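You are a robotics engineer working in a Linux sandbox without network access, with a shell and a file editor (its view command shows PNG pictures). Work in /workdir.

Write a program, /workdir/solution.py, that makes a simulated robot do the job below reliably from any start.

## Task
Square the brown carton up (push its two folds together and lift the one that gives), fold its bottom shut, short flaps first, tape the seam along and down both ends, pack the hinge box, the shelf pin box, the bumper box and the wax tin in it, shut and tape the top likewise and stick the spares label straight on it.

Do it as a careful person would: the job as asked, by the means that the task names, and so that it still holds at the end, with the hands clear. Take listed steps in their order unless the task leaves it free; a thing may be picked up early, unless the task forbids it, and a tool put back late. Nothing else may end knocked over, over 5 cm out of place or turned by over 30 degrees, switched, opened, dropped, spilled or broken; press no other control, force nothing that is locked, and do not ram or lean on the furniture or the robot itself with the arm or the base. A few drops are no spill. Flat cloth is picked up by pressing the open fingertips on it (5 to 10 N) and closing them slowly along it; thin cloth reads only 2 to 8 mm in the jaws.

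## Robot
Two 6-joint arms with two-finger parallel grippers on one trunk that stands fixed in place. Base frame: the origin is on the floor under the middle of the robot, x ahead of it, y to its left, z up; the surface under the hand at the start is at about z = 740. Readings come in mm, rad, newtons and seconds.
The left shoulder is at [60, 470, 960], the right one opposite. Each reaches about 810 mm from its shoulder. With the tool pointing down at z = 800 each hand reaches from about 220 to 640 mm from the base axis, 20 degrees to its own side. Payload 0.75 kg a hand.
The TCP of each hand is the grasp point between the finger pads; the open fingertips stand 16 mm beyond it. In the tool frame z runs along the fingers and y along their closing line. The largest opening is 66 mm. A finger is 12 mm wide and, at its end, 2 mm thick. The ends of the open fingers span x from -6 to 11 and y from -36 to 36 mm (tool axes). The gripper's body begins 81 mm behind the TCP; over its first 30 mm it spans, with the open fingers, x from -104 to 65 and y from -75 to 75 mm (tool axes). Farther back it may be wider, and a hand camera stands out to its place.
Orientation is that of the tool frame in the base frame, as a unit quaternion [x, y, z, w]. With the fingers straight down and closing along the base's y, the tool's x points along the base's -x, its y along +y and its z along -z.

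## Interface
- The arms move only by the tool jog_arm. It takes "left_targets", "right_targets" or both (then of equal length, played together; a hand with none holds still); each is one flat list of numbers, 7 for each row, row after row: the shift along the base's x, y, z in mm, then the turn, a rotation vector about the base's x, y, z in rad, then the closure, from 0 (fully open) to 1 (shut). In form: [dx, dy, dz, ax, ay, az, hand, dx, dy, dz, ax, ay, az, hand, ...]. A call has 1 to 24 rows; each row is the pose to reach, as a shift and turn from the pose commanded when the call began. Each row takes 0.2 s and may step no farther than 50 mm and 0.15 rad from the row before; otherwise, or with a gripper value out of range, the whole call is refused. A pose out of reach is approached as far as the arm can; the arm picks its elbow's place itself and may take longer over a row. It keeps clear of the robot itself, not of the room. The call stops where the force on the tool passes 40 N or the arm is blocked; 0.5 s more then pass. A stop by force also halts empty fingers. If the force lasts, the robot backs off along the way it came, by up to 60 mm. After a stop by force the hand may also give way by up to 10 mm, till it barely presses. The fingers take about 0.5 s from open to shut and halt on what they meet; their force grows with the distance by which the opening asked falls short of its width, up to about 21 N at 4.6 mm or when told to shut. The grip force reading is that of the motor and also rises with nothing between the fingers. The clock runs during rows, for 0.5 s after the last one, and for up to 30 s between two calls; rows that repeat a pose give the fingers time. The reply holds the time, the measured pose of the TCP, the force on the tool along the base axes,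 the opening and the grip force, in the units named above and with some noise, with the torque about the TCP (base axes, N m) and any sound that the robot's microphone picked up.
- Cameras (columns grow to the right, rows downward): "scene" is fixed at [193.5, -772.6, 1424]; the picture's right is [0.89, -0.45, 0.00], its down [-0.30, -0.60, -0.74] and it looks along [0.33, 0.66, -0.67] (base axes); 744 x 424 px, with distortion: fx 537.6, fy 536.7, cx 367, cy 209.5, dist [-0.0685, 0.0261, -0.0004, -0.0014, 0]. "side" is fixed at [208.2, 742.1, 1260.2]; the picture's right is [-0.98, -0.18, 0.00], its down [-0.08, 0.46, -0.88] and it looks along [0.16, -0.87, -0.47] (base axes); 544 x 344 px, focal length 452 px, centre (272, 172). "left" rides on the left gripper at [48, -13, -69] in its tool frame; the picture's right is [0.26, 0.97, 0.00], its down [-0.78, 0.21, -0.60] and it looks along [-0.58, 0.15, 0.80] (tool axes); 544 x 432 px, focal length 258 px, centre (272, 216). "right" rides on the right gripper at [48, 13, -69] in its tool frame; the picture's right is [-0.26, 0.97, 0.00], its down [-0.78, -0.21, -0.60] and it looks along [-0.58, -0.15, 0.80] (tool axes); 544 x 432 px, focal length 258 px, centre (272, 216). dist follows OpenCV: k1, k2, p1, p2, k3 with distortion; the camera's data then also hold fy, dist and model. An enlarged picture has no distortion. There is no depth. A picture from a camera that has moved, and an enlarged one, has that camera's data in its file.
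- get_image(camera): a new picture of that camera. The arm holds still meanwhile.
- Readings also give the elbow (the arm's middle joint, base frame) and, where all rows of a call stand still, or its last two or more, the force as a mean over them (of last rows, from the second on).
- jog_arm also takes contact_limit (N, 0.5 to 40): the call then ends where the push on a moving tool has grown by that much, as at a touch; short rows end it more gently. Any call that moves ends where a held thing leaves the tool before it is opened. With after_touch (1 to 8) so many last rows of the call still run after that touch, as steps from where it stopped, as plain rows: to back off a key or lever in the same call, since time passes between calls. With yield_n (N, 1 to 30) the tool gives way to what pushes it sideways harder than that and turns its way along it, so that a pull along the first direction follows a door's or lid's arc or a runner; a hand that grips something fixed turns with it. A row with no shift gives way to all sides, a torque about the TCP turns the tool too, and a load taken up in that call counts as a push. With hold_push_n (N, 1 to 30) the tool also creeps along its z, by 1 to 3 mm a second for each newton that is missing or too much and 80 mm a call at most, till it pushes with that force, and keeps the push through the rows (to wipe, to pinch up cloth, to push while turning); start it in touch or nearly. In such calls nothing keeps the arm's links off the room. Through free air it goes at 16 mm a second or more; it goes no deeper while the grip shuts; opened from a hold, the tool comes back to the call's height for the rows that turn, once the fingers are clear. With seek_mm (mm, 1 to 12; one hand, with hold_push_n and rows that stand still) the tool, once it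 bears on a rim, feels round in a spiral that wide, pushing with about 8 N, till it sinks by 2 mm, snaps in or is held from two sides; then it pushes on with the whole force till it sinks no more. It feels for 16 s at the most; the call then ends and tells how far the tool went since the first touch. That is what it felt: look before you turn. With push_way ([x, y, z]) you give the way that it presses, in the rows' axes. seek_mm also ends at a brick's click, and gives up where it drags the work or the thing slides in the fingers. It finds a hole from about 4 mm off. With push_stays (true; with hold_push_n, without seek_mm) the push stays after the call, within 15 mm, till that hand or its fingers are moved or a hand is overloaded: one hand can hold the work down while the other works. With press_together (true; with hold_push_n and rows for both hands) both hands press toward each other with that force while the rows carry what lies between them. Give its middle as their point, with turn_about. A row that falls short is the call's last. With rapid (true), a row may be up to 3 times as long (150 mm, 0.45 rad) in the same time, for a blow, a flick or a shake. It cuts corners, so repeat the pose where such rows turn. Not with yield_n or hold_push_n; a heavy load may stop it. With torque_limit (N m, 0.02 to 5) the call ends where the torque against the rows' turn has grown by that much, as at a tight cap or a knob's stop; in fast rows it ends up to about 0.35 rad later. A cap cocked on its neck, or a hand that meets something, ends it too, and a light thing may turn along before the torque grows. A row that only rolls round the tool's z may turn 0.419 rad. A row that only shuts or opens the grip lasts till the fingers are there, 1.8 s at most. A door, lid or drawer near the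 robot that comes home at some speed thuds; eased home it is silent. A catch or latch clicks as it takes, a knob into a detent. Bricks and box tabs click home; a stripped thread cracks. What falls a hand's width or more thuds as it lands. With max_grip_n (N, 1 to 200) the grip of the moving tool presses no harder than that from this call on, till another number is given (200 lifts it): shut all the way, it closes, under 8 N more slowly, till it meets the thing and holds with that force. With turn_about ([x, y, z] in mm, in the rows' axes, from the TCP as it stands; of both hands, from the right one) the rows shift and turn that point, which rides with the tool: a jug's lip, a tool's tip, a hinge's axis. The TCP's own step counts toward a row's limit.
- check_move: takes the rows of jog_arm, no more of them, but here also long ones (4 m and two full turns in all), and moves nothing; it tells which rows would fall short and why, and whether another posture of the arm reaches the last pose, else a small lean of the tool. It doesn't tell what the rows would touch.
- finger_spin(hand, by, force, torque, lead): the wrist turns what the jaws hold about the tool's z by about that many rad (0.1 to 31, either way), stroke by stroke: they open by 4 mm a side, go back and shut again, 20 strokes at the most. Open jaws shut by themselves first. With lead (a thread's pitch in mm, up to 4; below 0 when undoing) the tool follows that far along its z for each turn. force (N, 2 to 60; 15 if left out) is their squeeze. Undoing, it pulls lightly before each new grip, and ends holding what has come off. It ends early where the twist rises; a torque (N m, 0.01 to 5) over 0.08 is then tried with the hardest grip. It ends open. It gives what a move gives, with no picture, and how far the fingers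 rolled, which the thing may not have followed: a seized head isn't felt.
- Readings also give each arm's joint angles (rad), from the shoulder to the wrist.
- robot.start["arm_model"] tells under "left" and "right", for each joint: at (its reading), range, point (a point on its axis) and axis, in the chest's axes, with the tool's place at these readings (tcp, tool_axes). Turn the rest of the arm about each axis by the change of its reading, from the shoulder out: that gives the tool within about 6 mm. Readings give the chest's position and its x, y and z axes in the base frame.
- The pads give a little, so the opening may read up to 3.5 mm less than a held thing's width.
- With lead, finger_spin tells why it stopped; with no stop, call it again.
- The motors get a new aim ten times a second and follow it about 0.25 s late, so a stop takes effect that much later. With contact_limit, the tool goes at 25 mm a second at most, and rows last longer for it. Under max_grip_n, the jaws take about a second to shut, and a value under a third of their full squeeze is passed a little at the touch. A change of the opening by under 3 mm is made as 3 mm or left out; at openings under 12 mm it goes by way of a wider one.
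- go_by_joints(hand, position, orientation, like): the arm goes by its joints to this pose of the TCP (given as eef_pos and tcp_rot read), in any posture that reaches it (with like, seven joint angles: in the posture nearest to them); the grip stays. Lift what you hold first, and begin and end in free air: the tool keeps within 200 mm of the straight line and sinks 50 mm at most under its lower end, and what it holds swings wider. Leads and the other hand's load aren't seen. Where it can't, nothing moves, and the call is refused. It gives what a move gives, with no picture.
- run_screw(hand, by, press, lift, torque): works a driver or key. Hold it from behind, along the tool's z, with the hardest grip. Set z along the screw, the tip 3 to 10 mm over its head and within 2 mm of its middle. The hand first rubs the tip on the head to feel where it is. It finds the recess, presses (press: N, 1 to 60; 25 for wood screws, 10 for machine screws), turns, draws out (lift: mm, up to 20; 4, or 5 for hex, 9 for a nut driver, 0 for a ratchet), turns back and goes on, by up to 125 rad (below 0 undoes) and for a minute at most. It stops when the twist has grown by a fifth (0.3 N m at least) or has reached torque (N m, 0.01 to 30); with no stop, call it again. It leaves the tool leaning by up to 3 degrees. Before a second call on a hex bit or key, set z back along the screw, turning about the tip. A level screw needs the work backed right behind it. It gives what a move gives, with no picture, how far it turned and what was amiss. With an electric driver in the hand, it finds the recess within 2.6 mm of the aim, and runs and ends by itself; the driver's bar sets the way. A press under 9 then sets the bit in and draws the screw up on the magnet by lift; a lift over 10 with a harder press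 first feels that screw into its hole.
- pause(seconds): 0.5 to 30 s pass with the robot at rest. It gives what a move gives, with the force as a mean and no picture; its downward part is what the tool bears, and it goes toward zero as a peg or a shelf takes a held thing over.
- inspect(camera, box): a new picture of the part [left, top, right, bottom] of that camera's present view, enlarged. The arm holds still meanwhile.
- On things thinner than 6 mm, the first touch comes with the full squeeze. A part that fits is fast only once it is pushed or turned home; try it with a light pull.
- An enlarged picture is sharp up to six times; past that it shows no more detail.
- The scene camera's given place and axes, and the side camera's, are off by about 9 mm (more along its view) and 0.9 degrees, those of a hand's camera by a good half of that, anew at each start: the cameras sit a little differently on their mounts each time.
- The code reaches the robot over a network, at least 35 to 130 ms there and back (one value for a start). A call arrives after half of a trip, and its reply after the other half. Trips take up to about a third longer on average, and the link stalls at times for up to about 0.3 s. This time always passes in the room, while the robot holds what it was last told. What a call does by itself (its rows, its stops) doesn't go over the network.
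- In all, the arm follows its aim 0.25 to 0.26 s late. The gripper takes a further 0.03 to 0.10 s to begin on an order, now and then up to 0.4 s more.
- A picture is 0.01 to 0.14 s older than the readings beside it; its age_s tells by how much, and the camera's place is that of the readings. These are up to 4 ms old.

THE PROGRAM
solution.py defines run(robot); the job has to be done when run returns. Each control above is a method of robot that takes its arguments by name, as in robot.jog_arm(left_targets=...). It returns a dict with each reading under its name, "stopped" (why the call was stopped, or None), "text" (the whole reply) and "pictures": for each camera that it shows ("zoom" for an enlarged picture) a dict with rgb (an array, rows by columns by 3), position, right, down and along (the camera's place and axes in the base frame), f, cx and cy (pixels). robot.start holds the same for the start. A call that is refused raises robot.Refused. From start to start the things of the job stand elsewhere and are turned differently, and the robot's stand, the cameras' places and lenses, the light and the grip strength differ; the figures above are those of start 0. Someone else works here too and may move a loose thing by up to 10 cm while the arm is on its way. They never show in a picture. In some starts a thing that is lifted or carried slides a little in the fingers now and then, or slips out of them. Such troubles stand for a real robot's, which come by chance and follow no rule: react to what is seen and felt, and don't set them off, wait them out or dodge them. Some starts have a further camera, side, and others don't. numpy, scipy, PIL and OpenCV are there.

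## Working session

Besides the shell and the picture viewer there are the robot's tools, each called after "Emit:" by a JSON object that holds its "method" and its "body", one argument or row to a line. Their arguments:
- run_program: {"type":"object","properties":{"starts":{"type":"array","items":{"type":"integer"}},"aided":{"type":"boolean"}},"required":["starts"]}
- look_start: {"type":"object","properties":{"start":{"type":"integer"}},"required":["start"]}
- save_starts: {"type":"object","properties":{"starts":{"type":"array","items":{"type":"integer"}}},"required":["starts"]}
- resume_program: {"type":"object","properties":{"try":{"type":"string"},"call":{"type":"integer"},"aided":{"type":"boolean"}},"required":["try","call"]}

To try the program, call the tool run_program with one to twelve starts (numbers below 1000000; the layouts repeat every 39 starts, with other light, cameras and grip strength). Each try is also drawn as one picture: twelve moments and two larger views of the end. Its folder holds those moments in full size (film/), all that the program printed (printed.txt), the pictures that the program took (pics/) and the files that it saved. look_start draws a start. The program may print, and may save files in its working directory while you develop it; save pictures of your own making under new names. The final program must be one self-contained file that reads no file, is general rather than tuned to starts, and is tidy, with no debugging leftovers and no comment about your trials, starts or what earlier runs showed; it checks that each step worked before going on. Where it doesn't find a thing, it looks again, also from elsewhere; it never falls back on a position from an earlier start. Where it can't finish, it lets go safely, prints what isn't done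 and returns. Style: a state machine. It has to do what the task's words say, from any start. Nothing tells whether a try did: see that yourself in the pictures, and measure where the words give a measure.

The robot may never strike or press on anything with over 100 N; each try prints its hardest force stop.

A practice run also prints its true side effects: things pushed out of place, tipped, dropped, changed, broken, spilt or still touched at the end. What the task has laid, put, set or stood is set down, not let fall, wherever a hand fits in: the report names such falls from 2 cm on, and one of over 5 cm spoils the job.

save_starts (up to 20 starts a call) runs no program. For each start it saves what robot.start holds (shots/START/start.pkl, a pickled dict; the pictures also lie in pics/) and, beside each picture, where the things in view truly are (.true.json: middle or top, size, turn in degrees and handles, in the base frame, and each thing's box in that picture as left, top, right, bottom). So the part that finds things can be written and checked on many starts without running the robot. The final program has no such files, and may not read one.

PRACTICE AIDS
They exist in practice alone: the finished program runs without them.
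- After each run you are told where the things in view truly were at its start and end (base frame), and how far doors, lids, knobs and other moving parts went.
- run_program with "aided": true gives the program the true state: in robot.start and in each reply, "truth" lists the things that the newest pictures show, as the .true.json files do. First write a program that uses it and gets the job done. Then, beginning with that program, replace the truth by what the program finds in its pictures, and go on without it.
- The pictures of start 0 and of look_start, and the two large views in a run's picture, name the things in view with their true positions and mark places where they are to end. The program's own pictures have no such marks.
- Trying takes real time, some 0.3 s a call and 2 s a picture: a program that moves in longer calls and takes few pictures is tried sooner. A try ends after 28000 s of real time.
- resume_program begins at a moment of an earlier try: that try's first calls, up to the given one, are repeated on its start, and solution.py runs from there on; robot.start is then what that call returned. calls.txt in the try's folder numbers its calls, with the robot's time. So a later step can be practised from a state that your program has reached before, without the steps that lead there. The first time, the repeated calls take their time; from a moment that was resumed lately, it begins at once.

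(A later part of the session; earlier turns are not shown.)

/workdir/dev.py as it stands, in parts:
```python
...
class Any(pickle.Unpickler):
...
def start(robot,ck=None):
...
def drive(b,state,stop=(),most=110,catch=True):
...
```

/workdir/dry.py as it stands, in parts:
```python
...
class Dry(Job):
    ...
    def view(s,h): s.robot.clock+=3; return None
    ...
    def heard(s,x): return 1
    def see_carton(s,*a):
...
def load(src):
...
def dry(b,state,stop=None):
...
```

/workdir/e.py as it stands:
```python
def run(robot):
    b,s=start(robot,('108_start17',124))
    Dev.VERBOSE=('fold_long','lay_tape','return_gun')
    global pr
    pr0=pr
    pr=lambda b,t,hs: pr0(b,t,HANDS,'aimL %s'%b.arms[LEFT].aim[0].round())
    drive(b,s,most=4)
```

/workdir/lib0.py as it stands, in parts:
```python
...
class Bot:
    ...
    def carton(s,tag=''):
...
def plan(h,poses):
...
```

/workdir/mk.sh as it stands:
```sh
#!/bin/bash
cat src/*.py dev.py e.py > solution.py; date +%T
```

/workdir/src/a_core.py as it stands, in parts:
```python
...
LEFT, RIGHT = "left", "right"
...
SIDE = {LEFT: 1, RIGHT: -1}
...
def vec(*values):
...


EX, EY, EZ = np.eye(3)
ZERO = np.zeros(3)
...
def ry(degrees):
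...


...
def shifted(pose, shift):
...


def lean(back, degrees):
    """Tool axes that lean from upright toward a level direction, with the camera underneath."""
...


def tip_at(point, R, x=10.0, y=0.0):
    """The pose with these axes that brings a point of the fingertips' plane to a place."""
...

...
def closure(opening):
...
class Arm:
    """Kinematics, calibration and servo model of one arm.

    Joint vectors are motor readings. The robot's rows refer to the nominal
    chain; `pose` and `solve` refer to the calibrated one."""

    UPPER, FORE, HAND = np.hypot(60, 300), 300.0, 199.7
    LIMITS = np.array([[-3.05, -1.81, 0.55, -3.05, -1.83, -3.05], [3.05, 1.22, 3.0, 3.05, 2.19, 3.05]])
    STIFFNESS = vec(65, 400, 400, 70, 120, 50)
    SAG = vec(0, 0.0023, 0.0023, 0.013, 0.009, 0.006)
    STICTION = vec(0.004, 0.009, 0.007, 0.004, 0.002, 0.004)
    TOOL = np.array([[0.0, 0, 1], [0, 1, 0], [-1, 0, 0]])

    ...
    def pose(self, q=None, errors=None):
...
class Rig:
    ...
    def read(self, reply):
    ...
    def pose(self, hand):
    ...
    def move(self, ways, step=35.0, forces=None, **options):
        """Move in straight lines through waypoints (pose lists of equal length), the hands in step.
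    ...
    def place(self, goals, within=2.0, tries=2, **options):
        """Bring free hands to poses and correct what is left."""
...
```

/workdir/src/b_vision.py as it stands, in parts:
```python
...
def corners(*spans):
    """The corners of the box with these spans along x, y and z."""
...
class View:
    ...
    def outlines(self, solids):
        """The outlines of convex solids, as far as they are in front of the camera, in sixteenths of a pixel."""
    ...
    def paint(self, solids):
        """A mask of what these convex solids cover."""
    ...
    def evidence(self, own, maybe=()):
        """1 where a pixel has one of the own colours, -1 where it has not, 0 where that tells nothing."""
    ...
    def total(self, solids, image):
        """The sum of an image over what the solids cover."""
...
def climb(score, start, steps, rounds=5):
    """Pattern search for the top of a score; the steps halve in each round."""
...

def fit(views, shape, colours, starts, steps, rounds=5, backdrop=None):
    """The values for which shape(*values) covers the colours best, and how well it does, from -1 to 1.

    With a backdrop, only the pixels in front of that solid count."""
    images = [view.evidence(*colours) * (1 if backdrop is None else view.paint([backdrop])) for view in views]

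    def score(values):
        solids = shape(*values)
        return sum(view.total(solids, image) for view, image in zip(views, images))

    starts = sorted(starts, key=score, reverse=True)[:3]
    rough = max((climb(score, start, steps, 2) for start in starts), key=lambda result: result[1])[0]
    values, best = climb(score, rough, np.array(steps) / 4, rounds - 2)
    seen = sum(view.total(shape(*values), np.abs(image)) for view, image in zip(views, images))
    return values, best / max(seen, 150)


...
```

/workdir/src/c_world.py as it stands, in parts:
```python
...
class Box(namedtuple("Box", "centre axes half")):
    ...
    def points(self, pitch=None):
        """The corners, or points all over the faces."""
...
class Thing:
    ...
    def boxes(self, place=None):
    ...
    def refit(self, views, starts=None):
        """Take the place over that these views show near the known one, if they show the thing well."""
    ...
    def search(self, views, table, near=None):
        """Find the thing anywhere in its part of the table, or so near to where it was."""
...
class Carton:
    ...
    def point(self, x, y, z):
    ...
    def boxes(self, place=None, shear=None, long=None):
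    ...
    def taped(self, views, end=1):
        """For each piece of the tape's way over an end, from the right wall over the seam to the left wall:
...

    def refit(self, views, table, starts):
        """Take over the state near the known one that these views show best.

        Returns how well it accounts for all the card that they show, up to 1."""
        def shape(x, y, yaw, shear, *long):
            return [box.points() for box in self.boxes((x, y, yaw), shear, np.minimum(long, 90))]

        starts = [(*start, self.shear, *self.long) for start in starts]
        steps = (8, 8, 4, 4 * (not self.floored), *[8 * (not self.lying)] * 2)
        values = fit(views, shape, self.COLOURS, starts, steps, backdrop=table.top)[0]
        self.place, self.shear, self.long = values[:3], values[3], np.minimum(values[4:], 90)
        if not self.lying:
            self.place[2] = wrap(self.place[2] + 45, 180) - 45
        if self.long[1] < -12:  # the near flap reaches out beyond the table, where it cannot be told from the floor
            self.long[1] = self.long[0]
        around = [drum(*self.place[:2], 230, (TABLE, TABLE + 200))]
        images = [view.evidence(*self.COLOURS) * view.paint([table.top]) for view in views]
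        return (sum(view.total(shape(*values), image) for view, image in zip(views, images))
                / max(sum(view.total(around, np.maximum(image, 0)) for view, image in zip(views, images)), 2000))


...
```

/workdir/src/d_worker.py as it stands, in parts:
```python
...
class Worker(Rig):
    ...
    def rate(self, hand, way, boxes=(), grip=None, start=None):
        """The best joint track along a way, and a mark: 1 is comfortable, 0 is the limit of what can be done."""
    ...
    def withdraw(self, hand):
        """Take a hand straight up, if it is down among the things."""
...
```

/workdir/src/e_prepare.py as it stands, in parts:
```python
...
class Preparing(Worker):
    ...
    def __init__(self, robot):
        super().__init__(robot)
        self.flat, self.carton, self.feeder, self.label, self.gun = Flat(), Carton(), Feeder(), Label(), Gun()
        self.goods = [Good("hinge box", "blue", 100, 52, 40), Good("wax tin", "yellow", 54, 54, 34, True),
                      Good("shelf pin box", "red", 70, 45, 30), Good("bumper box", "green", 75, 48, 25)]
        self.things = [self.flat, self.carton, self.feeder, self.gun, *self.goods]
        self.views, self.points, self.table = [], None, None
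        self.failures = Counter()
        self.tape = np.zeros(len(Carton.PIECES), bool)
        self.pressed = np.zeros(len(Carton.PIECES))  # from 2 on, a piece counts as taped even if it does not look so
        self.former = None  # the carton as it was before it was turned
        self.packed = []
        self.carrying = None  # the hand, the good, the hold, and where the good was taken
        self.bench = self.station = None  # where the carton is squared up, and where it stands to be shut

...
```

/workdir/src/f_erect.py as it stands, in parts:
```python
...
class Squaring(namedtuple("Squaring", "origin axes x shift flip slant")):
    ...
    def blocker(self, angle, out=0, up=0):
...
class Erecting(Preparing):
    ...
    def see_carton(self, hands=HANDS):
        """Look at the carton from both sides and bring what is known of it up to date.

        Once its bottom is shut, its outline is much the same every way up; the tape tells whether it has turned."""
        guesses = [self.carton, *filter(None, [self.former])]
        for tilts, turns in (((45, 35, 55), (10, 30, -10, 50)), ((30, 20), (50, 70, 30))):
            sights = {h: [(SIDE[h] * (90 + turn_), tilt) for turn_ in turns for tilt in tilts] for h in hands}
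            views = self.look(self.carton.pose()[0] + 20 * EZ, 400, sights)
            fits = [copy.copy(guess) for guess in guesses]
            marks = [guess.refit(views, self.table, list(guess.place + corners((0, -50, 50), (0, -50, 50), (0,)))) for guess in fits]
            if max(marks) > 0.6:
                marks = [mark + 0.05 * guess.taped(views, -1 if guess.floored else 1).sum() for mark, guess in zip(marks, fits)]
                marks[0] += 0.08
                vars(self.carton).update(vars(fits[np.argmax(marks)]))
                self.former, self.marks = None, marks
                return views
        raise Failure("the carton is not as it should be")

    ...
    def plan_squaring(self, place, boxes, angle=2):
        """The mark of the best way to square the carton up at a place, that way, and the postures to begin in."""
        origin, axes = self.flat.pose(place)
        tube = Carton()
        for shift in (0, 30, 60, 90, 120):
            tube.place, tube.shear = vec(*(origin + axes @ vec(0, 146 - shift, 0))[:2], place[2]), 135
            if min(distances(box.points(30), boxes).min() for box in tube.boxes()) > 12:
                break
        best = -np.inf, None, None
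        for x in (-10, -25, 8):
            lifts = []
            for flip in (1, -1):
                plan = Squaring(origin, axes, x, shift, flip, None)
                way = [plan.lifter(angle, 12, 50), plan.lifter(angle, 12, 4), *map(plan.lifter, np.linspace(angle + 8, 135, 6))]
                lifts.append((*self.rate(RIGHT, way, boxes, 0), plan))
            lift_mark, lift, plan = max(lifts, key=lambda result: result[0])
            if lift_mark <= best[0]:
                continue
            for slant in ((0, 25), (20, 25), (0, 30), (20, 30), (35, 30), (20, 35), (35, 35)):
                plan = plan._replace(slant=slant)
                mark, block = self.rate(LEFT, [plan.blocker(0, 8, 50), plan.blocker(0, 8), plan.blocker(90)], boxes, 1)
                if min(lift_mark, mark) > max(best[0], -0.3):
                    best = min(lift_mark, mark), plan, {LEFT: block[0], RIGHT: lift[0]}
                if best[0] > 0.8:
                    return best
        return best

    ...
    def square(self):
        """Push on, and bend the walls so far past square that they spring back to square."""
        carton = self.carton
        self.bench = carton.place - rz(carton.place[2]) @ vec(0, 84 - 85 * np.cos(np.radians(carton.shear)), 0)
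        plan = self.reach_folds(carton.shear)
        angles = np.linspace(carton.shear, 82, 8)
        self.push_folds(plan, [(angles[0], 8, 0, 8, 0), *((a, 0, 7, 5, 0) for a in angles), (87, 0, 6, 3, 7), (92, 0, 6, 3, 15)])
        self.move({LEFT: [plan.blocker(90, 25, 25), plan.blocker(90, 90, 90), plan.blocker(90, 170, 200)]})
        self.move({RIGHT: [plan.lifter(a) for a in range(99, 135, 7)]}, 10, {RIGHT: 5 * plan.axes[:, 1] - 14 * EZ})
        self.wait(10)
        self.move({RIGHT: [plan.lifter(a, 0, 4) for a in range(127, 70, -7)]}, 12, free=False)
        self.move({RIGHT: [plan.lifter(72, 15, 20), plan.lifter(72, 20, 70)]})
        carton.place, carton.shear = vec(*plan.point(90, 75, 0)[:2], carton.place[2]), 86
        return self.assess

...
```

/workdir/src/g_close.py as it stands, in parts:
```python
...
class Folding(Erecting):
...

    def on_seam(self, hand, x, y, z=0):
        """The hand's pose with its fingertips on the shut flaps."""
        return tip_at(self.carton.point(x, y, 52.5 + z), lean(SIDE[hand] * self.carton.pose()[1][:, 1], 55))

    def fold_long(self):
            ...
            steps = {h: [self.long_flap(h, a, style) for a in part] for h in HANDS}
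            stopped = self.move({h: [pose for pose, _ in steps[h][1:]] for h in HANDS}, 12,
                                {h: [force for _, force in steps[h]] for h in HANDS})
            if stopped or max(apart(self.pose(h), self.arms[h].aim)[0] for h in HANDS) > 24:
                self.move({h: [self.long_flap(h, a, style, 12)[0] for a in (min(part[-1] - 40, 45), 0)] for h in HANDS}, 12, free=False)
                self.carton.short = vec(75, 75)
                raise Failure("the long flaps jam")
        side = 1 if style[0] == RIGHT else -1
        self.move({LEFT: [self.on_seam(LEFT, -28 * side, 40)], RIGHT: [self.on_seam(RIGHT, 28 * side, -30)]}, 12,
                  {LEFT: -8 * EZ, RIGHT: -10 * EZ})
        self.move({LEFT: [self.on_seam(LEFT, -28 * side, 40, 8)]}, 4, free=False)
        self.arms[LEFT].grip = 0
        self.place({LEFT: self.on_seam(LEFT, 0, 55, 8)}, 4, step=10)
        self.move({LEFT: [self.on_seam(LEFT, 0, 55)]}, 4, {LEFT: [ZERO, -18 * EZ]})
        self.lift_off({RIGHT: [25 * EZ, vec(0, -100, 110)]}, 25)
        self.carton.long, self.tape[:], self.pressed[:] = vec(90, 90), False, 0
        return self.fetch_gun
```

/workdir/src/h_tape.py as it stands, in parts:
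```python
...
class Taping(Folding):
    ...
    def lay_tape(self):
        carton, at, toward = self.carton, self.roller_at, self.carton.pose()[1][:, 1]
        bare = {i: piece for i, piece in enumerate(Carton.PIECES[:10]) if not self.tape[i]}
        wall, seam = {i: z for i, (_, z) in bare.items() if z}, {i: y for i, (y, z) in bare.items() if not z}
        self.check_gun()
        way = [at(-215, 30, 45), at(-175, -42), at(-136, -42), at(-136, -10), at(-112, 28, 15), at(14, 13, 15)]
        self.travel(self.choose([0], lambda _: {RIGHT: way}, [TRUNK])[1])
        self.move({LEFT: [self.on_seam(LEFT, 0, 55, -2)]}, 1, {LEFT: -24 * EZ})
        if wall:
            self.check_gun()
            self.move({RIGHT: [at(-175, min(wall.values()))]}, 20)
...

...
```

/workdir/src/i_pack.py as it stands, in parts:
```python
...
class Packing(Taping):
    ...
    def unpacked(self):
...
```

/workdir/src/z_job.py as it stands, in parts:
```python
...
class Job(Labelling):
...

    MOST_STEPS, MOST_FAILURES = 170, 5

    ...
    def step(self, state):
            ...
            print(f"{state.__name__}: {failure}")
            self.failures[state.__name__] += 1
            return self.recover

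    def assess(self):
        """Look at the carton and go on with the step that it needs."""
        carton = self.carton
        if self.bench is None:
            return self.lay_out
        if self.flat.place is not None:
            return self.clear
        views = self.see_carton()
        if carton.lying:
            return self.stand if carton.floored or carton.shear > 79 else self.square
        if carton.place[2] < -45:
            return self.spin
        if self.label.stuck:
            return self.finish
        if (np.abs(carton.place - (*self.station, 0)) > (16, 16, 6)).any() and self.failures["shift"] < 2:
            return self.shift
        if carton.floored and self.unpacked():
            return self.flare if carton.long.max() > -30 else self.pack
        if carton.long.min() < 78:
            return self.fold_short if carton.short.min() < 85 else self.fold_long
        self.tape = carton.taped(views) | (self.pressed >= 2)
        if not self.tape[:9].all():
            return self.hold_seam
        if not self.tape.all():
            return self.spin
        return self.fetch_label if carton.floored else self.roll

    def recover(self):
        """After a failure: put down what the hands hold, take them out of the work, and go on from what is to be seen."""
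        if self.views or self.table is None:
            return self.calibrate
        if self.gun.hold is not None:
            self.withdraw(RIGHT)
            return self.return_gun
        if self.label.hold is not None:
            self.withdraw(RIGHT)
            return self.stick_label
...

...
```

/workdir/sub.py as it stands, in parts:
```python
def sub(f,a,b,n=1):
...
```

```bash
cd /workdir; cat sub.py; python3 - <<'E'
from sub import sub
sub('g_','''    def on_seam(self, hand, x, y, z=0):
        """The hand's pose with its fingertips on the shut flaps."""
        return tip_at(self.carton.point(x, y, 52.5 + z), lean(SIDE[hand] * self.carton.pose()[1][:, 1], 55))
''','''    def on_seam(self, hand, x, y, z=0, roll=0, finger=0):
        """The hand's pose with its fingertips on the shut flaps; rolled, with only the one at this y of the tool."""
        axes = self.carton.pose()[1]
        return tip_at(self.carton.point(x, y, 52.5 + z), axes @ ry(roll) @ lean(SIDE[hand] * EY, 55), 10, finger)
''')
sub('g_','''        self.move({LEFT: [self.on_seam(LEFT, -28 * side, 40)], RIGHT: [self.on_seam(RIGHT, 28 * side, -30)]}, 12,
                  {LEFT: -8 * EZ, RIGHT: -10 * EZ})
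        self.move({LEFT: [self.on_seam(LEFT, -28 * side, 40, 8)]}, 4, free=False)
        self.arms[LEFT].grip = 0
        self.place({LEFT: self.on_seam(LEFT, 0, 55, 8)}, 4, step=10)
        self.move({LEFT: [self.on_seam(LEFT, 0, 55)]}, 4, {LEFT: [ZERO, -18 * EZ]})
''','''        self.move({LEFT: [self.on_seam(LEFT, -28 * side, 55, 0, -12 * side, -5 * side)], RIGHT: [self.on_seam(RIGHT, 28 * side, -30)]},
                  12, {LEFT: -9 * EZ, RIGHT: -10 * EZ})
        for opening in (28, 46, 66):  # one finger keeps its flap down while the other passes over the seam
            self.arms[LEFT].grip = closure(opening)
            self.move({LEFT: [self.on_seam(LEFT, -33 * side, 55, 0, -12 * side, -opening / 2 * side)]}, 10, {LEFT: -9 * EZ})
        self.move({LEFT: [self.on_seam(LEFT, 0, 55)]}, 8, {LEFT: [-9 * EZ, -18 * EZ]})
''')
sub('h_','''        self.move({LEFT: [self.on_seam(LEFT, 0, 55, -2)]}, 1, {LEFT: -24 * EZ})
''','''        astray = (self.on_seam(LEFT, 0, 55)[0] - self.pose(LEFT)[0]) * EX
        self.move({LEFT: [shifted(self.arms[LEFT].aim, astray / 2 - 2 * EZ)]}, 2, {LEFT: -24 * EZ})
''')
sub('f_','''        self.move({LEFT: [plan.blocker(90, 25, 25), plan.blocker(90, 90, 90), plan.blocker(90, 170, 200)]})
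''','''        self.move({LEFT: [plan.blocker(90, 25, 25), plan.blocker(90, 90, 90)]})
        self.withdraw(LEFT)
''')
sub('f_','''                mark, block = self.rate(LEFT, [plan.blocker(0, 8, 50), plan.blocker(0, 8), plan.blocker(90)], boxes, 1)
''','''                way = [plan.blocker(0, 8, 50), plan.blocker(0, 8), plan.blocker(90), plan.blocker(90, 90, 90)]
                mark, block = self.rate(LEFT, way, boxes, 1)
''')
sub('c_','''    def refit(self, views, table, starts):
        """Take over the state near the known one that these views show best.

        Returns how well it accounts for all the card that they show, up to 1."""
        def shape(x, y, yaw, shear, *long):
            return [box.points() for box in self.boxes((x, y, yaw), shear, np.minimum(long, 90))]

        starts = [(*start, self.shear, *self.long) for start in starts]
        steps = (8, 8, 4, 4 * (not self.floored), *[8 * (not self.lying)] * 2)
        values = fit(views, shape, self.COLOURS, starts, steps, backdrop=table.top)[0]
        self.place, self.shear, self.long = values[:3], values[3], np.minimum(values[4:], 90)
''','''    def refit(self, views, table):
        """Take over the state near the known one that these views show best.

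        Returns how well it accounts for all the card that they show, up to 1."""
        def shape(*values):
            values = np.clip(values, *limits)
            return [box.points() for box in self.boxes(values[:3], values[3], values[4:])]

        squaring = self.lying and not self.floored
        limits = ((0, -999, self.place[2] - 40, 2 if squaring else 70, -75, -75), (999, 999, self.place[2] + 40, 112, 90, 90))
        starts = [(*(self.place + shift), shear, *self.long) for shift in corners(*[(0, -40, 40, -80, 80)] * 2, (0,))
                  for shear in (self.shear, *[15, 50, 85] * squaring)]
        steps = (8, 8, 4, 4 * (not self.floored), *[8 * (not self.lying)] * 2)
        values = np.clip(fit(views, shape, self.COLOURS, starts, steps, backdrop=table.top)[0], *limits)
        self.place, self.shear, self.long = values[:3], values[3], values[4:]
''')
sub('f_','''            marks = [guess.refit(views, self.table, list(guess.place + corners((0, -50, 50), (0, -50, 50), (0,)))) for guess in fits]
''','''            marks = [guess.refit(views, self.table) for guess in fits]
''')
E
cat > t.py <<'E'
import sys; sys.argv=['x']; exec(open('/workdir/dry.py').read())
import re
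for st,lim in ((1,170),(17,140),(7,999),(31,999)):
  for f in sorted(glob.glob(f'runs/108_start{st}/see_*.pkl'),key=lambda f:int(re.findall(r'see_(\d+)',f)[0])):
    n=int(re.findall(r'see_(\d+)',f)[0])
    if n>lim or st==1 and n>120: continue
    views,(c,former),table,truth=Any(open(f,'rb')).load()
    t=time.time(); m=c.refit(views,table)
    print(st,n,c.place.round(),'sh%.0f'%c.shear,c.long.round(),'%.2f'%m,'%.1fs'%(time.time()-t),truth[:30])
E
python3 t.py
```

```text
def sub(f,a,b,n=1):
    f=f if '.' in f else __import__('glob').glob('/workdir/src/%s*.py'%f)[0]
    s=open(f).read(); assert s.count(a)>=1,(f,a); assert n!=1 or s.count(a)==1,('many',f,a); open(f,'w').write(s.replace(a,b))
1 99 [ 360. -281.   -0.] sh15 [0. 0.] 0.95 0.5s c[358, -282, 763] y0.2 lw=13
1 114 [ 359. -312.    5.] sh80 [0. 0.] 0.84 0.6s c[356, -310, 828] y3.3 lw=79
17 82 [ 386. -224.  -23.] sh16 [0. 0.] 0.95 0.5s c[390, -221, 764] y-23.2 lw=14
17 97 [ 420. -147.  -23.] sh93 [0. 0.] 0.94 0.6s c[424, -148, 828] y-23.0 lw=93
17 112 [ 353. -146.    0.] sh90 [0. 2.] 0.93 0.6s c[356, -146, 876] y0.0 lw=89
17 124 [ 354. -146.    0.] sh89 [2. 1.] 0.92 0.5s c[356, -148, 876] y0.2 lBf=93 
17 137 [ 368. -150.   -7.] sh94 [90. 90.] 0.95 0.4s c[372, -150, 876] y-6.8 bBf=90
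7 80 [ 397. -183.    9.] sh15 [0. 0.] 0.97 0.5s c[398, -186, 765] y9.3 lw=14
7 96 [ 392. -102.    8.] sh88 [0. 0.] 0.95 0.5s c[392, -103, 829] y9.2 lw=87
7 111 [ 380. -146.    0.] sh90 [0. 3.] 0.96 0.5s c[380, -146, 876] y-0.2 lw=88
7 121 [ 382. -145.   -0.] sh89 [1. 2.] 0.94 0.5s c[380, -146, 876] y-0.2 lBf=91
7 138 [ 381. -153.    0.] sh96 [90. 90.] 0.97 0.3s c[380, -154, 876] y0.0 bBf=90 
7 183 [ 380. -152.   -0.] sh92 [90. 90.] 0.94 0.5s c[380, -153, 876] y0.2 bBf=90 
7 190 [ 367. -150.  -88.] sh92 [90. 80.] 0.96 0.6s c[370, -151, 876] y-88.1 bBf=9
7 198 [ 359. -150.   -1.] sh92 [90. 90.] 0.96 0.5s c[360, -150, 876] y-1.2 bBf=90
7 205 [ 381. -149.   -2.] sh92 [90. 90.] 0.94 0.5s c[380, -150, 876] y-1.6 bBf=90
7 210 [ 381. -149.   -2.] sh95 [90. 86.] 0.96 0.3s c[380, -150, 876] y-1.6 bBf=90
7 251 [ 381. -149.   -2.] sh92 [88. 90.] 0.93 0.6s c[380, -150, 876] y-1.9 bBf=90
7 267 [ 459. -146.   -2.] sh90 [0. 0.] 0.92 0.4s c[460, -148, 829] y-0.7 bBf=90
7 279 [ 379. -154.   -0.] sh90 [0. 2.] 0.94 0.5s c[378, -155, 792] y-0.7 lBf=90
7 287 [ 376. -151.    2.] sh90 [-44. -44.] 0.95 0.6s c[378, -152, 792] y2.1 btf=-48
7 324 [ 377. -151.    2.] sh90 [-44. -44.] 0.93 0.6s c[378, -152, 792] y2.1 btf=-48
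7 362 [ 377. -151.    2.] sh90 [-44. -44.] 0.90 0.5s c[378, -152, 792] y2.1 btf=-48
7 401 [ 377. -151.    2.] sh90 [-45. -45.] 0.86 0.5s c[378, -152, 792] y2.1 btf=-48
7 438 [ 376. -152.    2.] sh90 [-44. -44.] 0.83 0.5s c[378, -152, 792] y2.1 btf=-48
7 449 [ 377. -151.    2.] sh90 [-46. -46.] 0.83 0.6s c[378, -152, 792] y2.1 btf=-48
7 462 [ 378. -148.    2.] sh90 [90. 90.] 0.96 0.3s c[378, -152, 792] y2.1 bBf=90 
7 507 [ 378. -150.    2.] sh90 [90. 90.] 0.91 0.5s c[378, -152, 792] y2.1 btf=90 
7 515 [ 376. -154.  -91.] sh90 [87. 85.] 0.93 0.5s c[380, -156, 792] y88.8 bBf=90
7 523 [ 344. -148.   14.] sh90 [90. 90.] 0.94 0.5s c[344, -148, 792] y13.1 btf=89
7 536 [ 380. -156.    1.] sh90 [90. 90.] 0.92 0.5s c[380, -156, 792] y1.2 btf=89 
7 541 [ 380. -154.    1.] sh90 [90. 88.] 0.96 0.3s c[380, -156, 792] y1.2 bBf=90 
7 585 [ 380. -154.    1.] sh90 [89. 90.] 0.90 0.5s c[380, -156, 792] y1.2 btf=90 
7 625 [ 380. -154.    1.] sh90 [89. 90.] 0.63 0.5s c[380, -156, 792] y1.2 btf=90 
31 146 [ 403. -283.   -2.] sh14 [0. 0.] 0.93 0.5s c[404, -283, 764] y-2.6 lw=14
31 161 [ 404. -250.   -2.] sh94 [0. 0.] 0.92 0.6s c[404, -252, 828] y-1.7 lw=93
31 174 [ 350. -149.    0.] sh88 [ 1. 54.] 0.97 0.7s c[350, -150, 876] y0.7 lw=88
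31 184 [ 350. -146.    1.] sh88 [ 2. 90.] 0.95 0.6s c[351, -148, 876] y0.9 lBf=91 
31 198 [ 348. -152.    3.] sh94 [78. 90.] 0.98 0.4s c[348, -154, 876] y2.6 bBf=90 
31 244 [ 349. -152.    2.] sh93 [82. 90.] 0.95 0.6s c[348, -153, 876] y2.6 bBf=90 
31 252 [ 334. -150.  -90.] sh93 [90. 86.] 0.97 0.6s c[338, -152, 876] y-89.5 bBf=9
31 260 [ 336. -150.   -2.] sh93 [88. 90.] 0.96 0.5s c[336, -150, 876] y-1.2 bBf=90
31 265 [ 336. -148.    0.] sh94 [30. 90.] 0.98 0.4s c[336, -150, 876] y-1.2 bBf=90
31 308 [ 338. -148.   -2.] sh91 [86. 90.] 0.95 0.5s c[336, -150, 876] y-1.2 bBf=90
31 323 [ 461. -143.   -1.] sh90 [0. 0.] 0.90 0.4s c[461, -146, 829] y0.0 bBf=90 
31 338 [ 354. -158.    1.] sh90 [2. 1.] 0.93 0.5s c[352, -158, 792] y0.9 lBf=90 
31 347 [ 350. -155.    4.] sh90 [-44. -44.] 0.94 0.6s c[351, -155, 792] y4.2 btf=-48
31 384 [ 350. -155.    4.] sh90 [-44. -44.] 0.92 0.5s c[351, -155, 792] y4.2 btf=-48
31 420 [ 350. -155.    4.] sh90 [-44. -44.] 0.89 0.5s c[351, -155, 792] y4.2 btf=-48
31 457 [ 350. -155.    4.] sh90 [-40. -40.] 0.85 0.6s c[351, -154, 792] y4.2 btf=-48
31 494 [ 348. -155.    4.] sh90 [-44. -44.] 0.82 0.5s c[351, -154, 792] y4.2 btf=-48
31 503 [ 350. -155.    4.] sh90 [-42. -42.] 0.84 0.6s c[351, -156, 792] y4.2 btf=-48
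31 518 [ 352. -152.    4.] sh90 [90. 90.] 0.96 0.3s c[352, -154, 792] y4.2 bBf=90 
31 565 [ 352. -153.    4.] sh90 [90. 90.] 0.91 0.6s c[352, -154, 792] y4.2 btf=90 
31 573 [ 342. -154.  -88.] sh90 [90. 90.] 0.94 0.5s c[347, -156, 792] y-88.4 bBf=9
31 581 [ 322. -156.    4.] sh90 [90. 90.] 0.94 0.5s c[324, -157, 792] y3.5 btf=90 
31 594 [ 350. -156.    1.] sh90 [90. 90.] 0.92 0.5s c[351, -158, 792] y1.4 btf=90 
31 599 [ 352. -155.    1.] sh90 [90. 88.] 0.95 0.3s c[351, -158, 792] y1.4 bBf=90 
31 623 [ 350. -156.    1.] sh90 [90. 90.] 0.91 0.5s c[351, -158, 792] y1.4 btf=90 
31 628 [ 352. -156.    2.] sh90 [90. 87.] 0.95 0.3s c[351, -158, 792] y1.4 bBf=90 
31 678 [ 352. -157.    2.] sh90 [90. 90.] 0.90 0.5s c[351, -158, 792] y1.4 btf=90 
31 719 [ 352. -158.    2.] sh90 [90. 90.] 0.64 0.5s c[351, -158, 792] y1.4 btf=90 
```

```bash
cd /workdir; python3 - <<'E'
from sub import sub
sub('b_','''def fit(views, shape, colours, starts, steps, rounds=5, backdrop=None):
    """The values for which shape(*values) covers the colours best, and how well it does, from -1 to 1.

    With a backdrop, only the pixels in front of that solid count."""''','''def fit(views, shape, colours, starts, steps, rounds=5, backdrop=None, inertia=0):
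    """The values for which shape(*values) covers the colours best, and how well it does, from -1 to 1.

    With a backdrop, only the pixels in front of that solid count.
    inertia: how many pixels it takes to draw a value one unit away from the first start."""''')
sub('b_','''        return sum(view.total(solids, image) for view, image in zip(views, images))

    starts = sorted(starts, key=score, reverse=True)[:3]
    rough = max((climb(score, start, steps, 2) for start in starts), key=lambda result: result[1])[0]
''','''        return sum(view.total(solids, image) for view, image in zip(views, images)) - (inertia * np.abs(values - expected)).sum()

    expected, starts = vec(*starts[0]), sorted(np.array(starts, float), key=score, reverse=True)[:3]
    rough = max((climb(score, start, steps, 2) for start in starts), key=lambda result: result[1])[0]
''')
sub('c_','''        values = np.clip(fit(views, shape, self.COLOURS, starts, steps, backdrop=table.top)[0], *limits)
''','''        values = np.clip(fit(views, shape, self.COLOURS, starts, steps, 5, table.top, vec(0, 0, 0, 5, 10, 10))[0], *limits)
''')
sub('f_','if max(marks) > 0.6:','if max(marks) > 0.7:')
s=open('src/z_job.py').read()
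a,b=s.index('    def assess(self):'),s.index('    def recover(self):')
s=s[:a]+'''    def assess(self):
        """Go on with the step that the carton needs. If that is the one just done, it has not worked."""
        state = self.needed()
        progress = state, len(self.packed), self.carton.place is not None and self.carton.place[2] < -45
        if progress == self.progress:
            self.failures[state.__name__] += 1
        self.progress = progress
        return state

    def needed(self):
        carton = self.carton
        if self.bench is None:
            return self.lay_out
        if self.flat.place is not None:
            return self.clear
        if self.label.stuck:
            return self.finish
        views = self.see_carton()
        if carton.lying:
            return self.stand if carton.floored or carton.shear > 79 else self.square
        if carton.place[2] < -45:
            return self.spin
        if (np.abs(carton.place - (*self.station, 0)) > (16, 16, 6)).any() and self.failures["shift"] < 2:
            return self.shift
        if carton.floored and self.unpacked():
            return self.flare if carton.long.max() > -30 else self.pack
        if carton.long.min() < 78:
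            return self.fold_short if carton.short.min() < 85 else self.fold_long
        self.tape = carton.taped(views) | (self.pressed >= 2)
        if not self.tape[:9].all():
            return self.hold_seam
        if not self.tape.all():
            return self.spin
        return self.fetch_label if carton.floored else self.roll

'''+s[b:]
s=s.replace('''            self.failures[state.__name__] += 1
            return self.recover''','''            self.failures[state.__name__] += 1
            self.progress = None
            return self.recover''')
open('src/z_job.py','w').write(s)
sub('e_','''        self.failures = Counter()
''','''        self.failures, self.progress = Counter(), None
''')
E
python3 t.py | awk '{print}' | grep -E "^31|^1 |^7 (190|210|287|449|507)"; python3 dry.py 0,1,7,9,17,31 -q 2>&1 | tail -40
```

```text
===== 0
     flat [ 463. -180.    0.] move [0. 0. 0.] station [ 383. -150.]
     square 0.67 (-25, 30, 1, (0, 25))
     square 0.65 (8, 30, 1, (0, 25))
     pack shelf pin box 0.95 [0.5, 0.44, 0.5, 0.44, 0.48] pitch 17
The carton is packed, taped and labelled; the label is 0 degrees off the seam.
===== 1
     flat [ 361. -284.   -0.] move [0. 0. 0.] station [ 350. -150.]
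     square 0.97 (-10, 30, 1, (0, 25))
     square 0.96 (-10, 30, 1, (0, 25))
     pack shelf pin box 0.94 [0.48, 0.45, 0.48, 0.45, 0.49] pitch 30
The carton is packed, taped and labelled; the label is 0 degrees off the seam.
===== 7
     flat [ 399. -187.    9.] move [0. 0. 0.] station [ 379. -150.]
     square 0.98 (-10, 0, 1, (0, 25))
     square 0.96 (-10, 0, 1, (0, 25))
     pack shelf pin box 0.95 [0.5, 0.44, 0.5, 0.44, 0.48] pitch 17
The carton is packed, taped and labelled; the label is 0 degrees off the seam.
===== 9
     flat [ 371. -140.   -2.] move [0. 0. 0.] station [ 350. -150.]
     square 0.96 (-10, 0, 1, (0, 25))
     square 0.96 (-10, 0, 1, (0, 25))
     pack shelf pin box 0.91 [0.5, 0.44, 0.5, 0.44, 0.48] pitch 0
The carton is packed, taped and labelled; the label is 0 degrees off the seam.
===== 17
     flat [ 387. -220.  -23.] move [0. 0. 0.] station [ 350. -150.]
     square 0.97 (-10, 0, 1, (20, 25))
     square 0.96 (-10, 0, 1, (20, 25))
     pack shelf pin box 0.96 [0.49, 0.44, 0.49, 0.44, 0.48] pitch 0
The carton is packed, taped and labelled; the label is 0 degrees off the seam.
===== 31
     flat [ 485. -316.   -3.] move [-75.  30.   0.] station [ 350. -150.]
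     square 0.56 (-10, 60, 1, (20, 35))
     square 0.48 (-10, 60, 1, (20, 35))
     pack shelf pin box 0.96 [0.49, 0.44, 0.49, 0.44, 0.48] pitch 0
The carton is packed, taped and labelled; the label is 0 degrees off the seam.Traceback (most recent call last):
  File "/workdir/t.py", line 8, in <module>
    t=time.time(); m=c.refit(views,table)
                     ~~~~~~~^^^^^^^^^^^^^
  File "<string>", line 932, in refit
  File "<string>", line 629, in fit
  File "<string>", line 627, in score
NameError: cannot access free variable 'expected' where it is not associated with a value in enclosing scope
```

```bash
cd /workdir; python3 - <<'E'
from sub import sub
sub('b_','''    expected, starts = vec(*starts[0]), sorted(np.array(starts, float), key=score, reverse=True)[:3]
''','''    expected = vec(*starts[0])
    starts = sorted(np.array(starts, float), key=score, reverse=True)[:3]
''')
sub('z_','''            return self.shift
''','''            return self.shift
        self.failures["shift"] = 0
''')
sub('z_','MOST_STEPS, MOST_FAILURES = 170, 5','MOST_STEPS, MOST_FAILURES = 150, 6')
E
python3 t.py | grep -E "^31|^1 |^7 (190|210|287|449|507)"
```

```text
1 99 [ 360. -281.   -0.] sh15 [0. 0.] 0.95 0.6s c[358, -282, 763] y0.2 lw=13
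1 114 [ 359. -312.    5.] sh80 [0. 0.] 0.84 0.6s c[356, -310, 828] y3.3 lw=79
7 190 [ 367. -150.  -89.] sh92 [90. 90.] 0.96 0.6s c[370, -151, 876] y-88.1 bBf=9
7 210 [ 381. -149.   -2.] sh95 [90. 90.] 0.96 0.3s c[380, -150, 876] y-1.6 bBf=90
7 287 [ 377. -151.    2.] sh90 [-46. -46.] 0.95 0.6s c[378, -152, 792] y2.1 btf=-48
7 449 [ 377. -151.    2.] sh90 [-46. -46.] 0.83 0.5s c[378, -152, 792] y2.1 btf=-48
7 507 [ 378. -150.    2.] sh90 [90. 90.] 0.91 0.6s c[378, -152, 792] y2.1 btf=90 
31 146 [ 403. -283.   -2.] sh14 [0. 0.] 0.93 0.6s c[404, -283, 764] y-2.6 lw=14
31 161 [ 404. -250.   -2.] sh94 [0. 0.] 0.92 0.6s c[404, -252, 828] y-1.7 lw=93
31 174 [ 352. -150.    1.] sh90 [2. 2.] 0.97 0.6s c[350, -150, 876] y0.7 lw=88
31 184 [ 350. -147.    1.] sh88 [ 1. 88.] 0.95 0.7s c[351, -148, 876] y0.9 lBf=91 
31 198 [ 348. -152.    3.] sh94 [90. 90.] 0.98 0.4s c[348, -154, 876] y2.6 bBf=90 
31 244 [ 348. -152.    2.] sh92 [86. 86.] 0.95 0.6s c[348, -153, 876] y2.6 bBf=90 
31 252 [ 334. -150.  -90.] sh93 [84. 90.] 0.97 0.6s c[338, -152, 876] y-89.5 bBf=9
31 260 [ 336. -150.   -2.] sh93 [90. 90.] 0.96 0.6s c[336, -150, 876] y-1.2 bBf=90
31 265 [ 336. -148.    0.] sh93 [88. 90.] 0.98 0.4s c[336, -150, 876] y-1.2 bBf=90
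31 308 [ 338. -148.   -2.] sh92 [83. 86.] 0.95 0.6s c[336, -150, 876] y-1.2 bBf=90
31 323 [ 461. -143.   -1.] sh90 [0. 0.] 0.90 0.4s c[461, -146, 829] y0.0 bBf=90 
31 338 [ 354. -158.    1.] sh90 [2. 1.] 0.93 0.6s c[352, -158, 792] y0.9 lBf=90 
31 347 [ 350. -155.    4.] sh90 [-44. -44.] 0.94 0.6s c[351, -155, 792] y4.2 btf=-48
31 384 [ 350. -155.    4.] sh90 [-44. -44.] 0.92 0.5s c[351, -155, 792] y4.2 btf=-48
31 420 [ 350. -155.    4.] sh90 [-44. -44.] 0.89 0.6s c[351, -155, 792] y4.2 btf=-48
31 457 [ 350. -155.    4.] sh90 [-44. -44.] 0.85 0.6s c[351, -154, 792] y4.2 btf=-48
31 494 [ 350. -155.    4.] sh90 [-42. -42.] 0.82 0.5s c[351, -154, 792] y4.2 btf=-48
31 503 [ 350. -155.    4.] sh90 [-44. -44.] 0.84 0.5s c[351, -156, 792] y4.2 btf=-48
31 518 [ 352. -152.    4.] sh90 [90. 90.] 0.96 0.3s c[352, -154, 792] y4.2 bBf=90 
31 565 [ 352. -153.    4.] sh90 [90. 90.] 0.91 0.6s c[352, -154, 792] y4.2 btf=90 
31 573 [ 342. -154.  -88.] sh90 [90. 90.] 0.94 0.5s c[347, -156, 792] y-88.4 bBf=9
31 581 [ 322. -156.    4.] sh90 [90. 90.] 0.94 0.5s c[324, -157, 792] y3.5 btf=90 
31 594 [ 350. -156.    1.] sh90 [90. 90.] 0.92 0.5s c[351, -158, 792] y1.4 btf=90 
31 599 [ 352. -155.    1.] sh90 [90. 90.] 0.95 0.3s c[351, -158, 792] y1.4 bBf=90 
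31 623 [ 352. -156.    1.] sh90 [90. 90.] 0.91 0.5s c[351, -158, 792] y1.4 btf=90 
31 628 [ 352. -155.    1.] sh90 [90. 90.] 0.95 0.3s c[351, -158, 792] y1.4 bBf=90 
31 678 [ 352. -157.    2.] sh90 [90. 89.] 0.90 0.5s c[351, -158, 792] y1.4 btf=90 
31 719 [ 352. -158.    2.] sh90 [90. 90.] 0.64 0.5s c[351, -158, 792] y1.4 btf=90 
```

```bash
cd /workdir; cat > t1.py <<'E'
import sys; args=sys.argv[1:]; sys.argv=['x']; exec(open('/workdir/dry.py').read())
rows=[]
for f in args:
    views,(c,former),table,truth=Any(open(glob.glob('runs/%s*/see_%s.pkl'%tuple(f.split('/')))[0],'rb')).load()
    m=c.refit(views,table); print(f,c.place.round(),c.shear,c.long,m,truth)
    row=[]
    for v in views:
        im=v.rgb.copy()
        for o in v.outlines([b.points() for b in c.boxes()]): cv2.polylines(im,[o],True,(0,255,255),1,shift=4)
        e=v.evidence(*c.COLOURS)*v.paint([table.top]); row+=[im,np.dstack([(e*127+128).astype(np.uint8)]*3)]
    rows.append(np.hstack(row+row*(len(row)==2)))
im=np.vstack(rows); cv2.imwrite('v/a.png',cv2.resize(im,None,fx=.75,fy=.75,interpolation=cv2.INTER_AREA)[...,::-1])
E
python3 t1.py 108_start31/184 108_start31/347
```

```text
108_start31/184 [ 350. -147.    1.] 88.0 [ 1. 88.] 0.9451741760178607 c[351, -148, 876] y0.9 lBf=91 lw=89 rBf=93
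108_start31/347 [ 350. -155.    4.] 90.0 [-44.5 -44.5] 0.9411681738336498 c[351, -155, 792] y4.2 btf=-48 ftf=-49 lBf=90 lw=92 rBf=90
```

View /workdir/v/a.png

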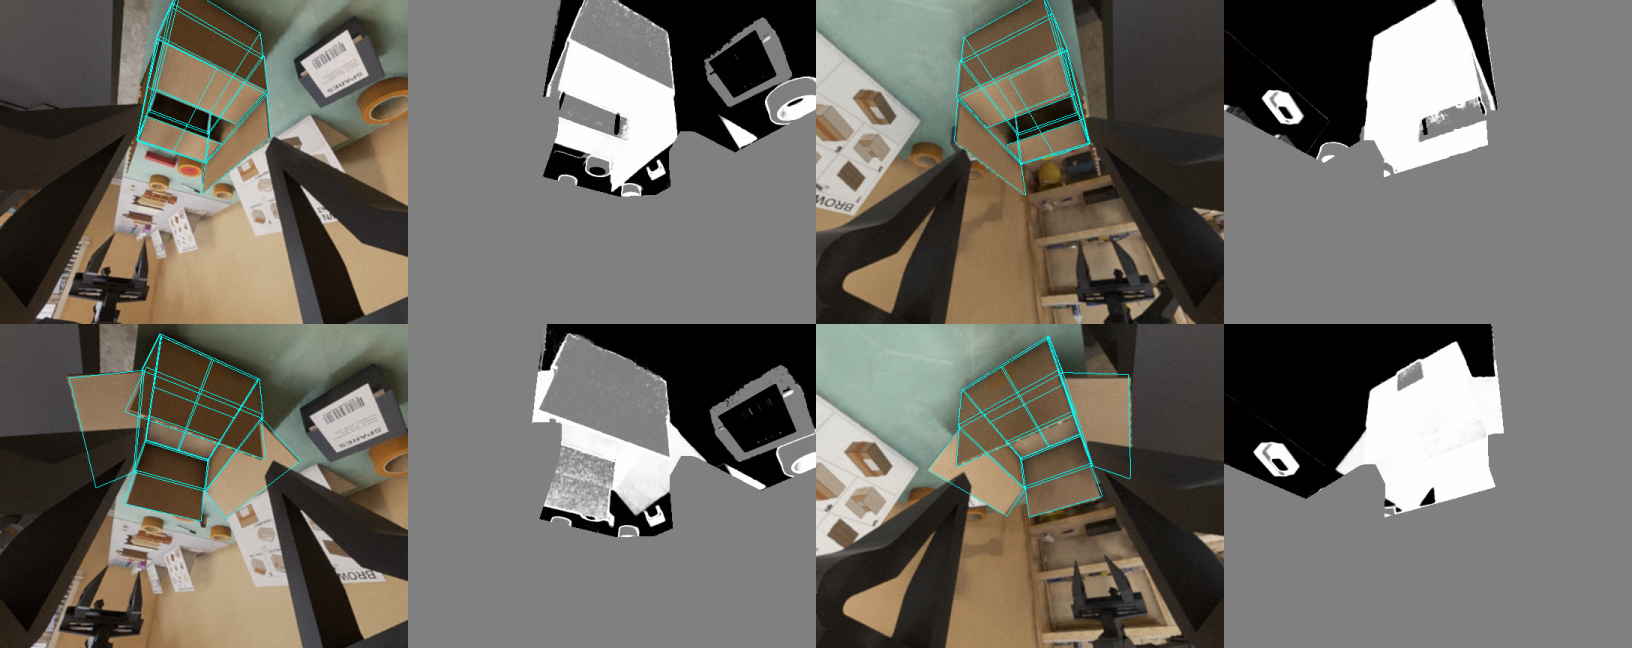

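```bash
cd /workdir; python3 - <<'E'
from sub import sub
sub('c_','''        if self.long[1] < -12:  # the near flap reaches out beyond the table, where it cannot be told from the floor
            self.long[1] = self.long[0]
''','''        if self.long[0] < 70:  # while it is open, the near flap shows only its edge or reaches out beyond the table
            self.long[1] = self.long[0]
''')
E
cat > e0.py <<'E'
def run(robot):
    b,s=start(robot)
    drive(b,s,most=95)
    print('END failures',dict(+b.failures))
E
cp e0.py e.py; ./mk.sh
cat > sm.py <<'E'
# sm.py RUN: one paragraph for each start
import sys,glob,re
for d in sorted(glob.glob('/workdir/runs/%s_start*'%sys.argv[1]),key=lambda d:int(d.split('start')[1])):
    L=open(d+'/printed.txt').read().split('\n'); seq=[];odd=[];n=0
    for l in L:
        m=re.match(r'== #(\d+) t=(\d+) cpu \d+ (\w+)',l)
        if m:
            n=m[1]
            if m[3] not in('assess','calibrate','survey','lay_out','lay_tape','return_gun'): seq.append(m[3])
        elif l and not l.startswith(' '): odd.append('#%s %s'%(n,l[:110]))
        elif 'STOP' in l or 'confirm False' in l or re.search('heard(?!: (rip|snap)(, rip|, snap)*$)',l): odd.append(l.strip()[:80])
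    s=' '.join(seq)
    for a,b in (('fold_short fold_long fetch_gun','SHUT'),('hold_seam fetch_gun','T'),('spin spin','SS'),('pack relay pack','rP'),('drag crack square stand','UP'),('fetch_label stick_label finish','L')): s=s.replace(a,b)
    print(d.split('_')[-1],'#'+str(n),s[:330]); print('    '+'\n    '.join(odd[:int(sys.argv[2]) if len(sys.argv)>2 else 7]))
E
```

```text
14:56:34
```

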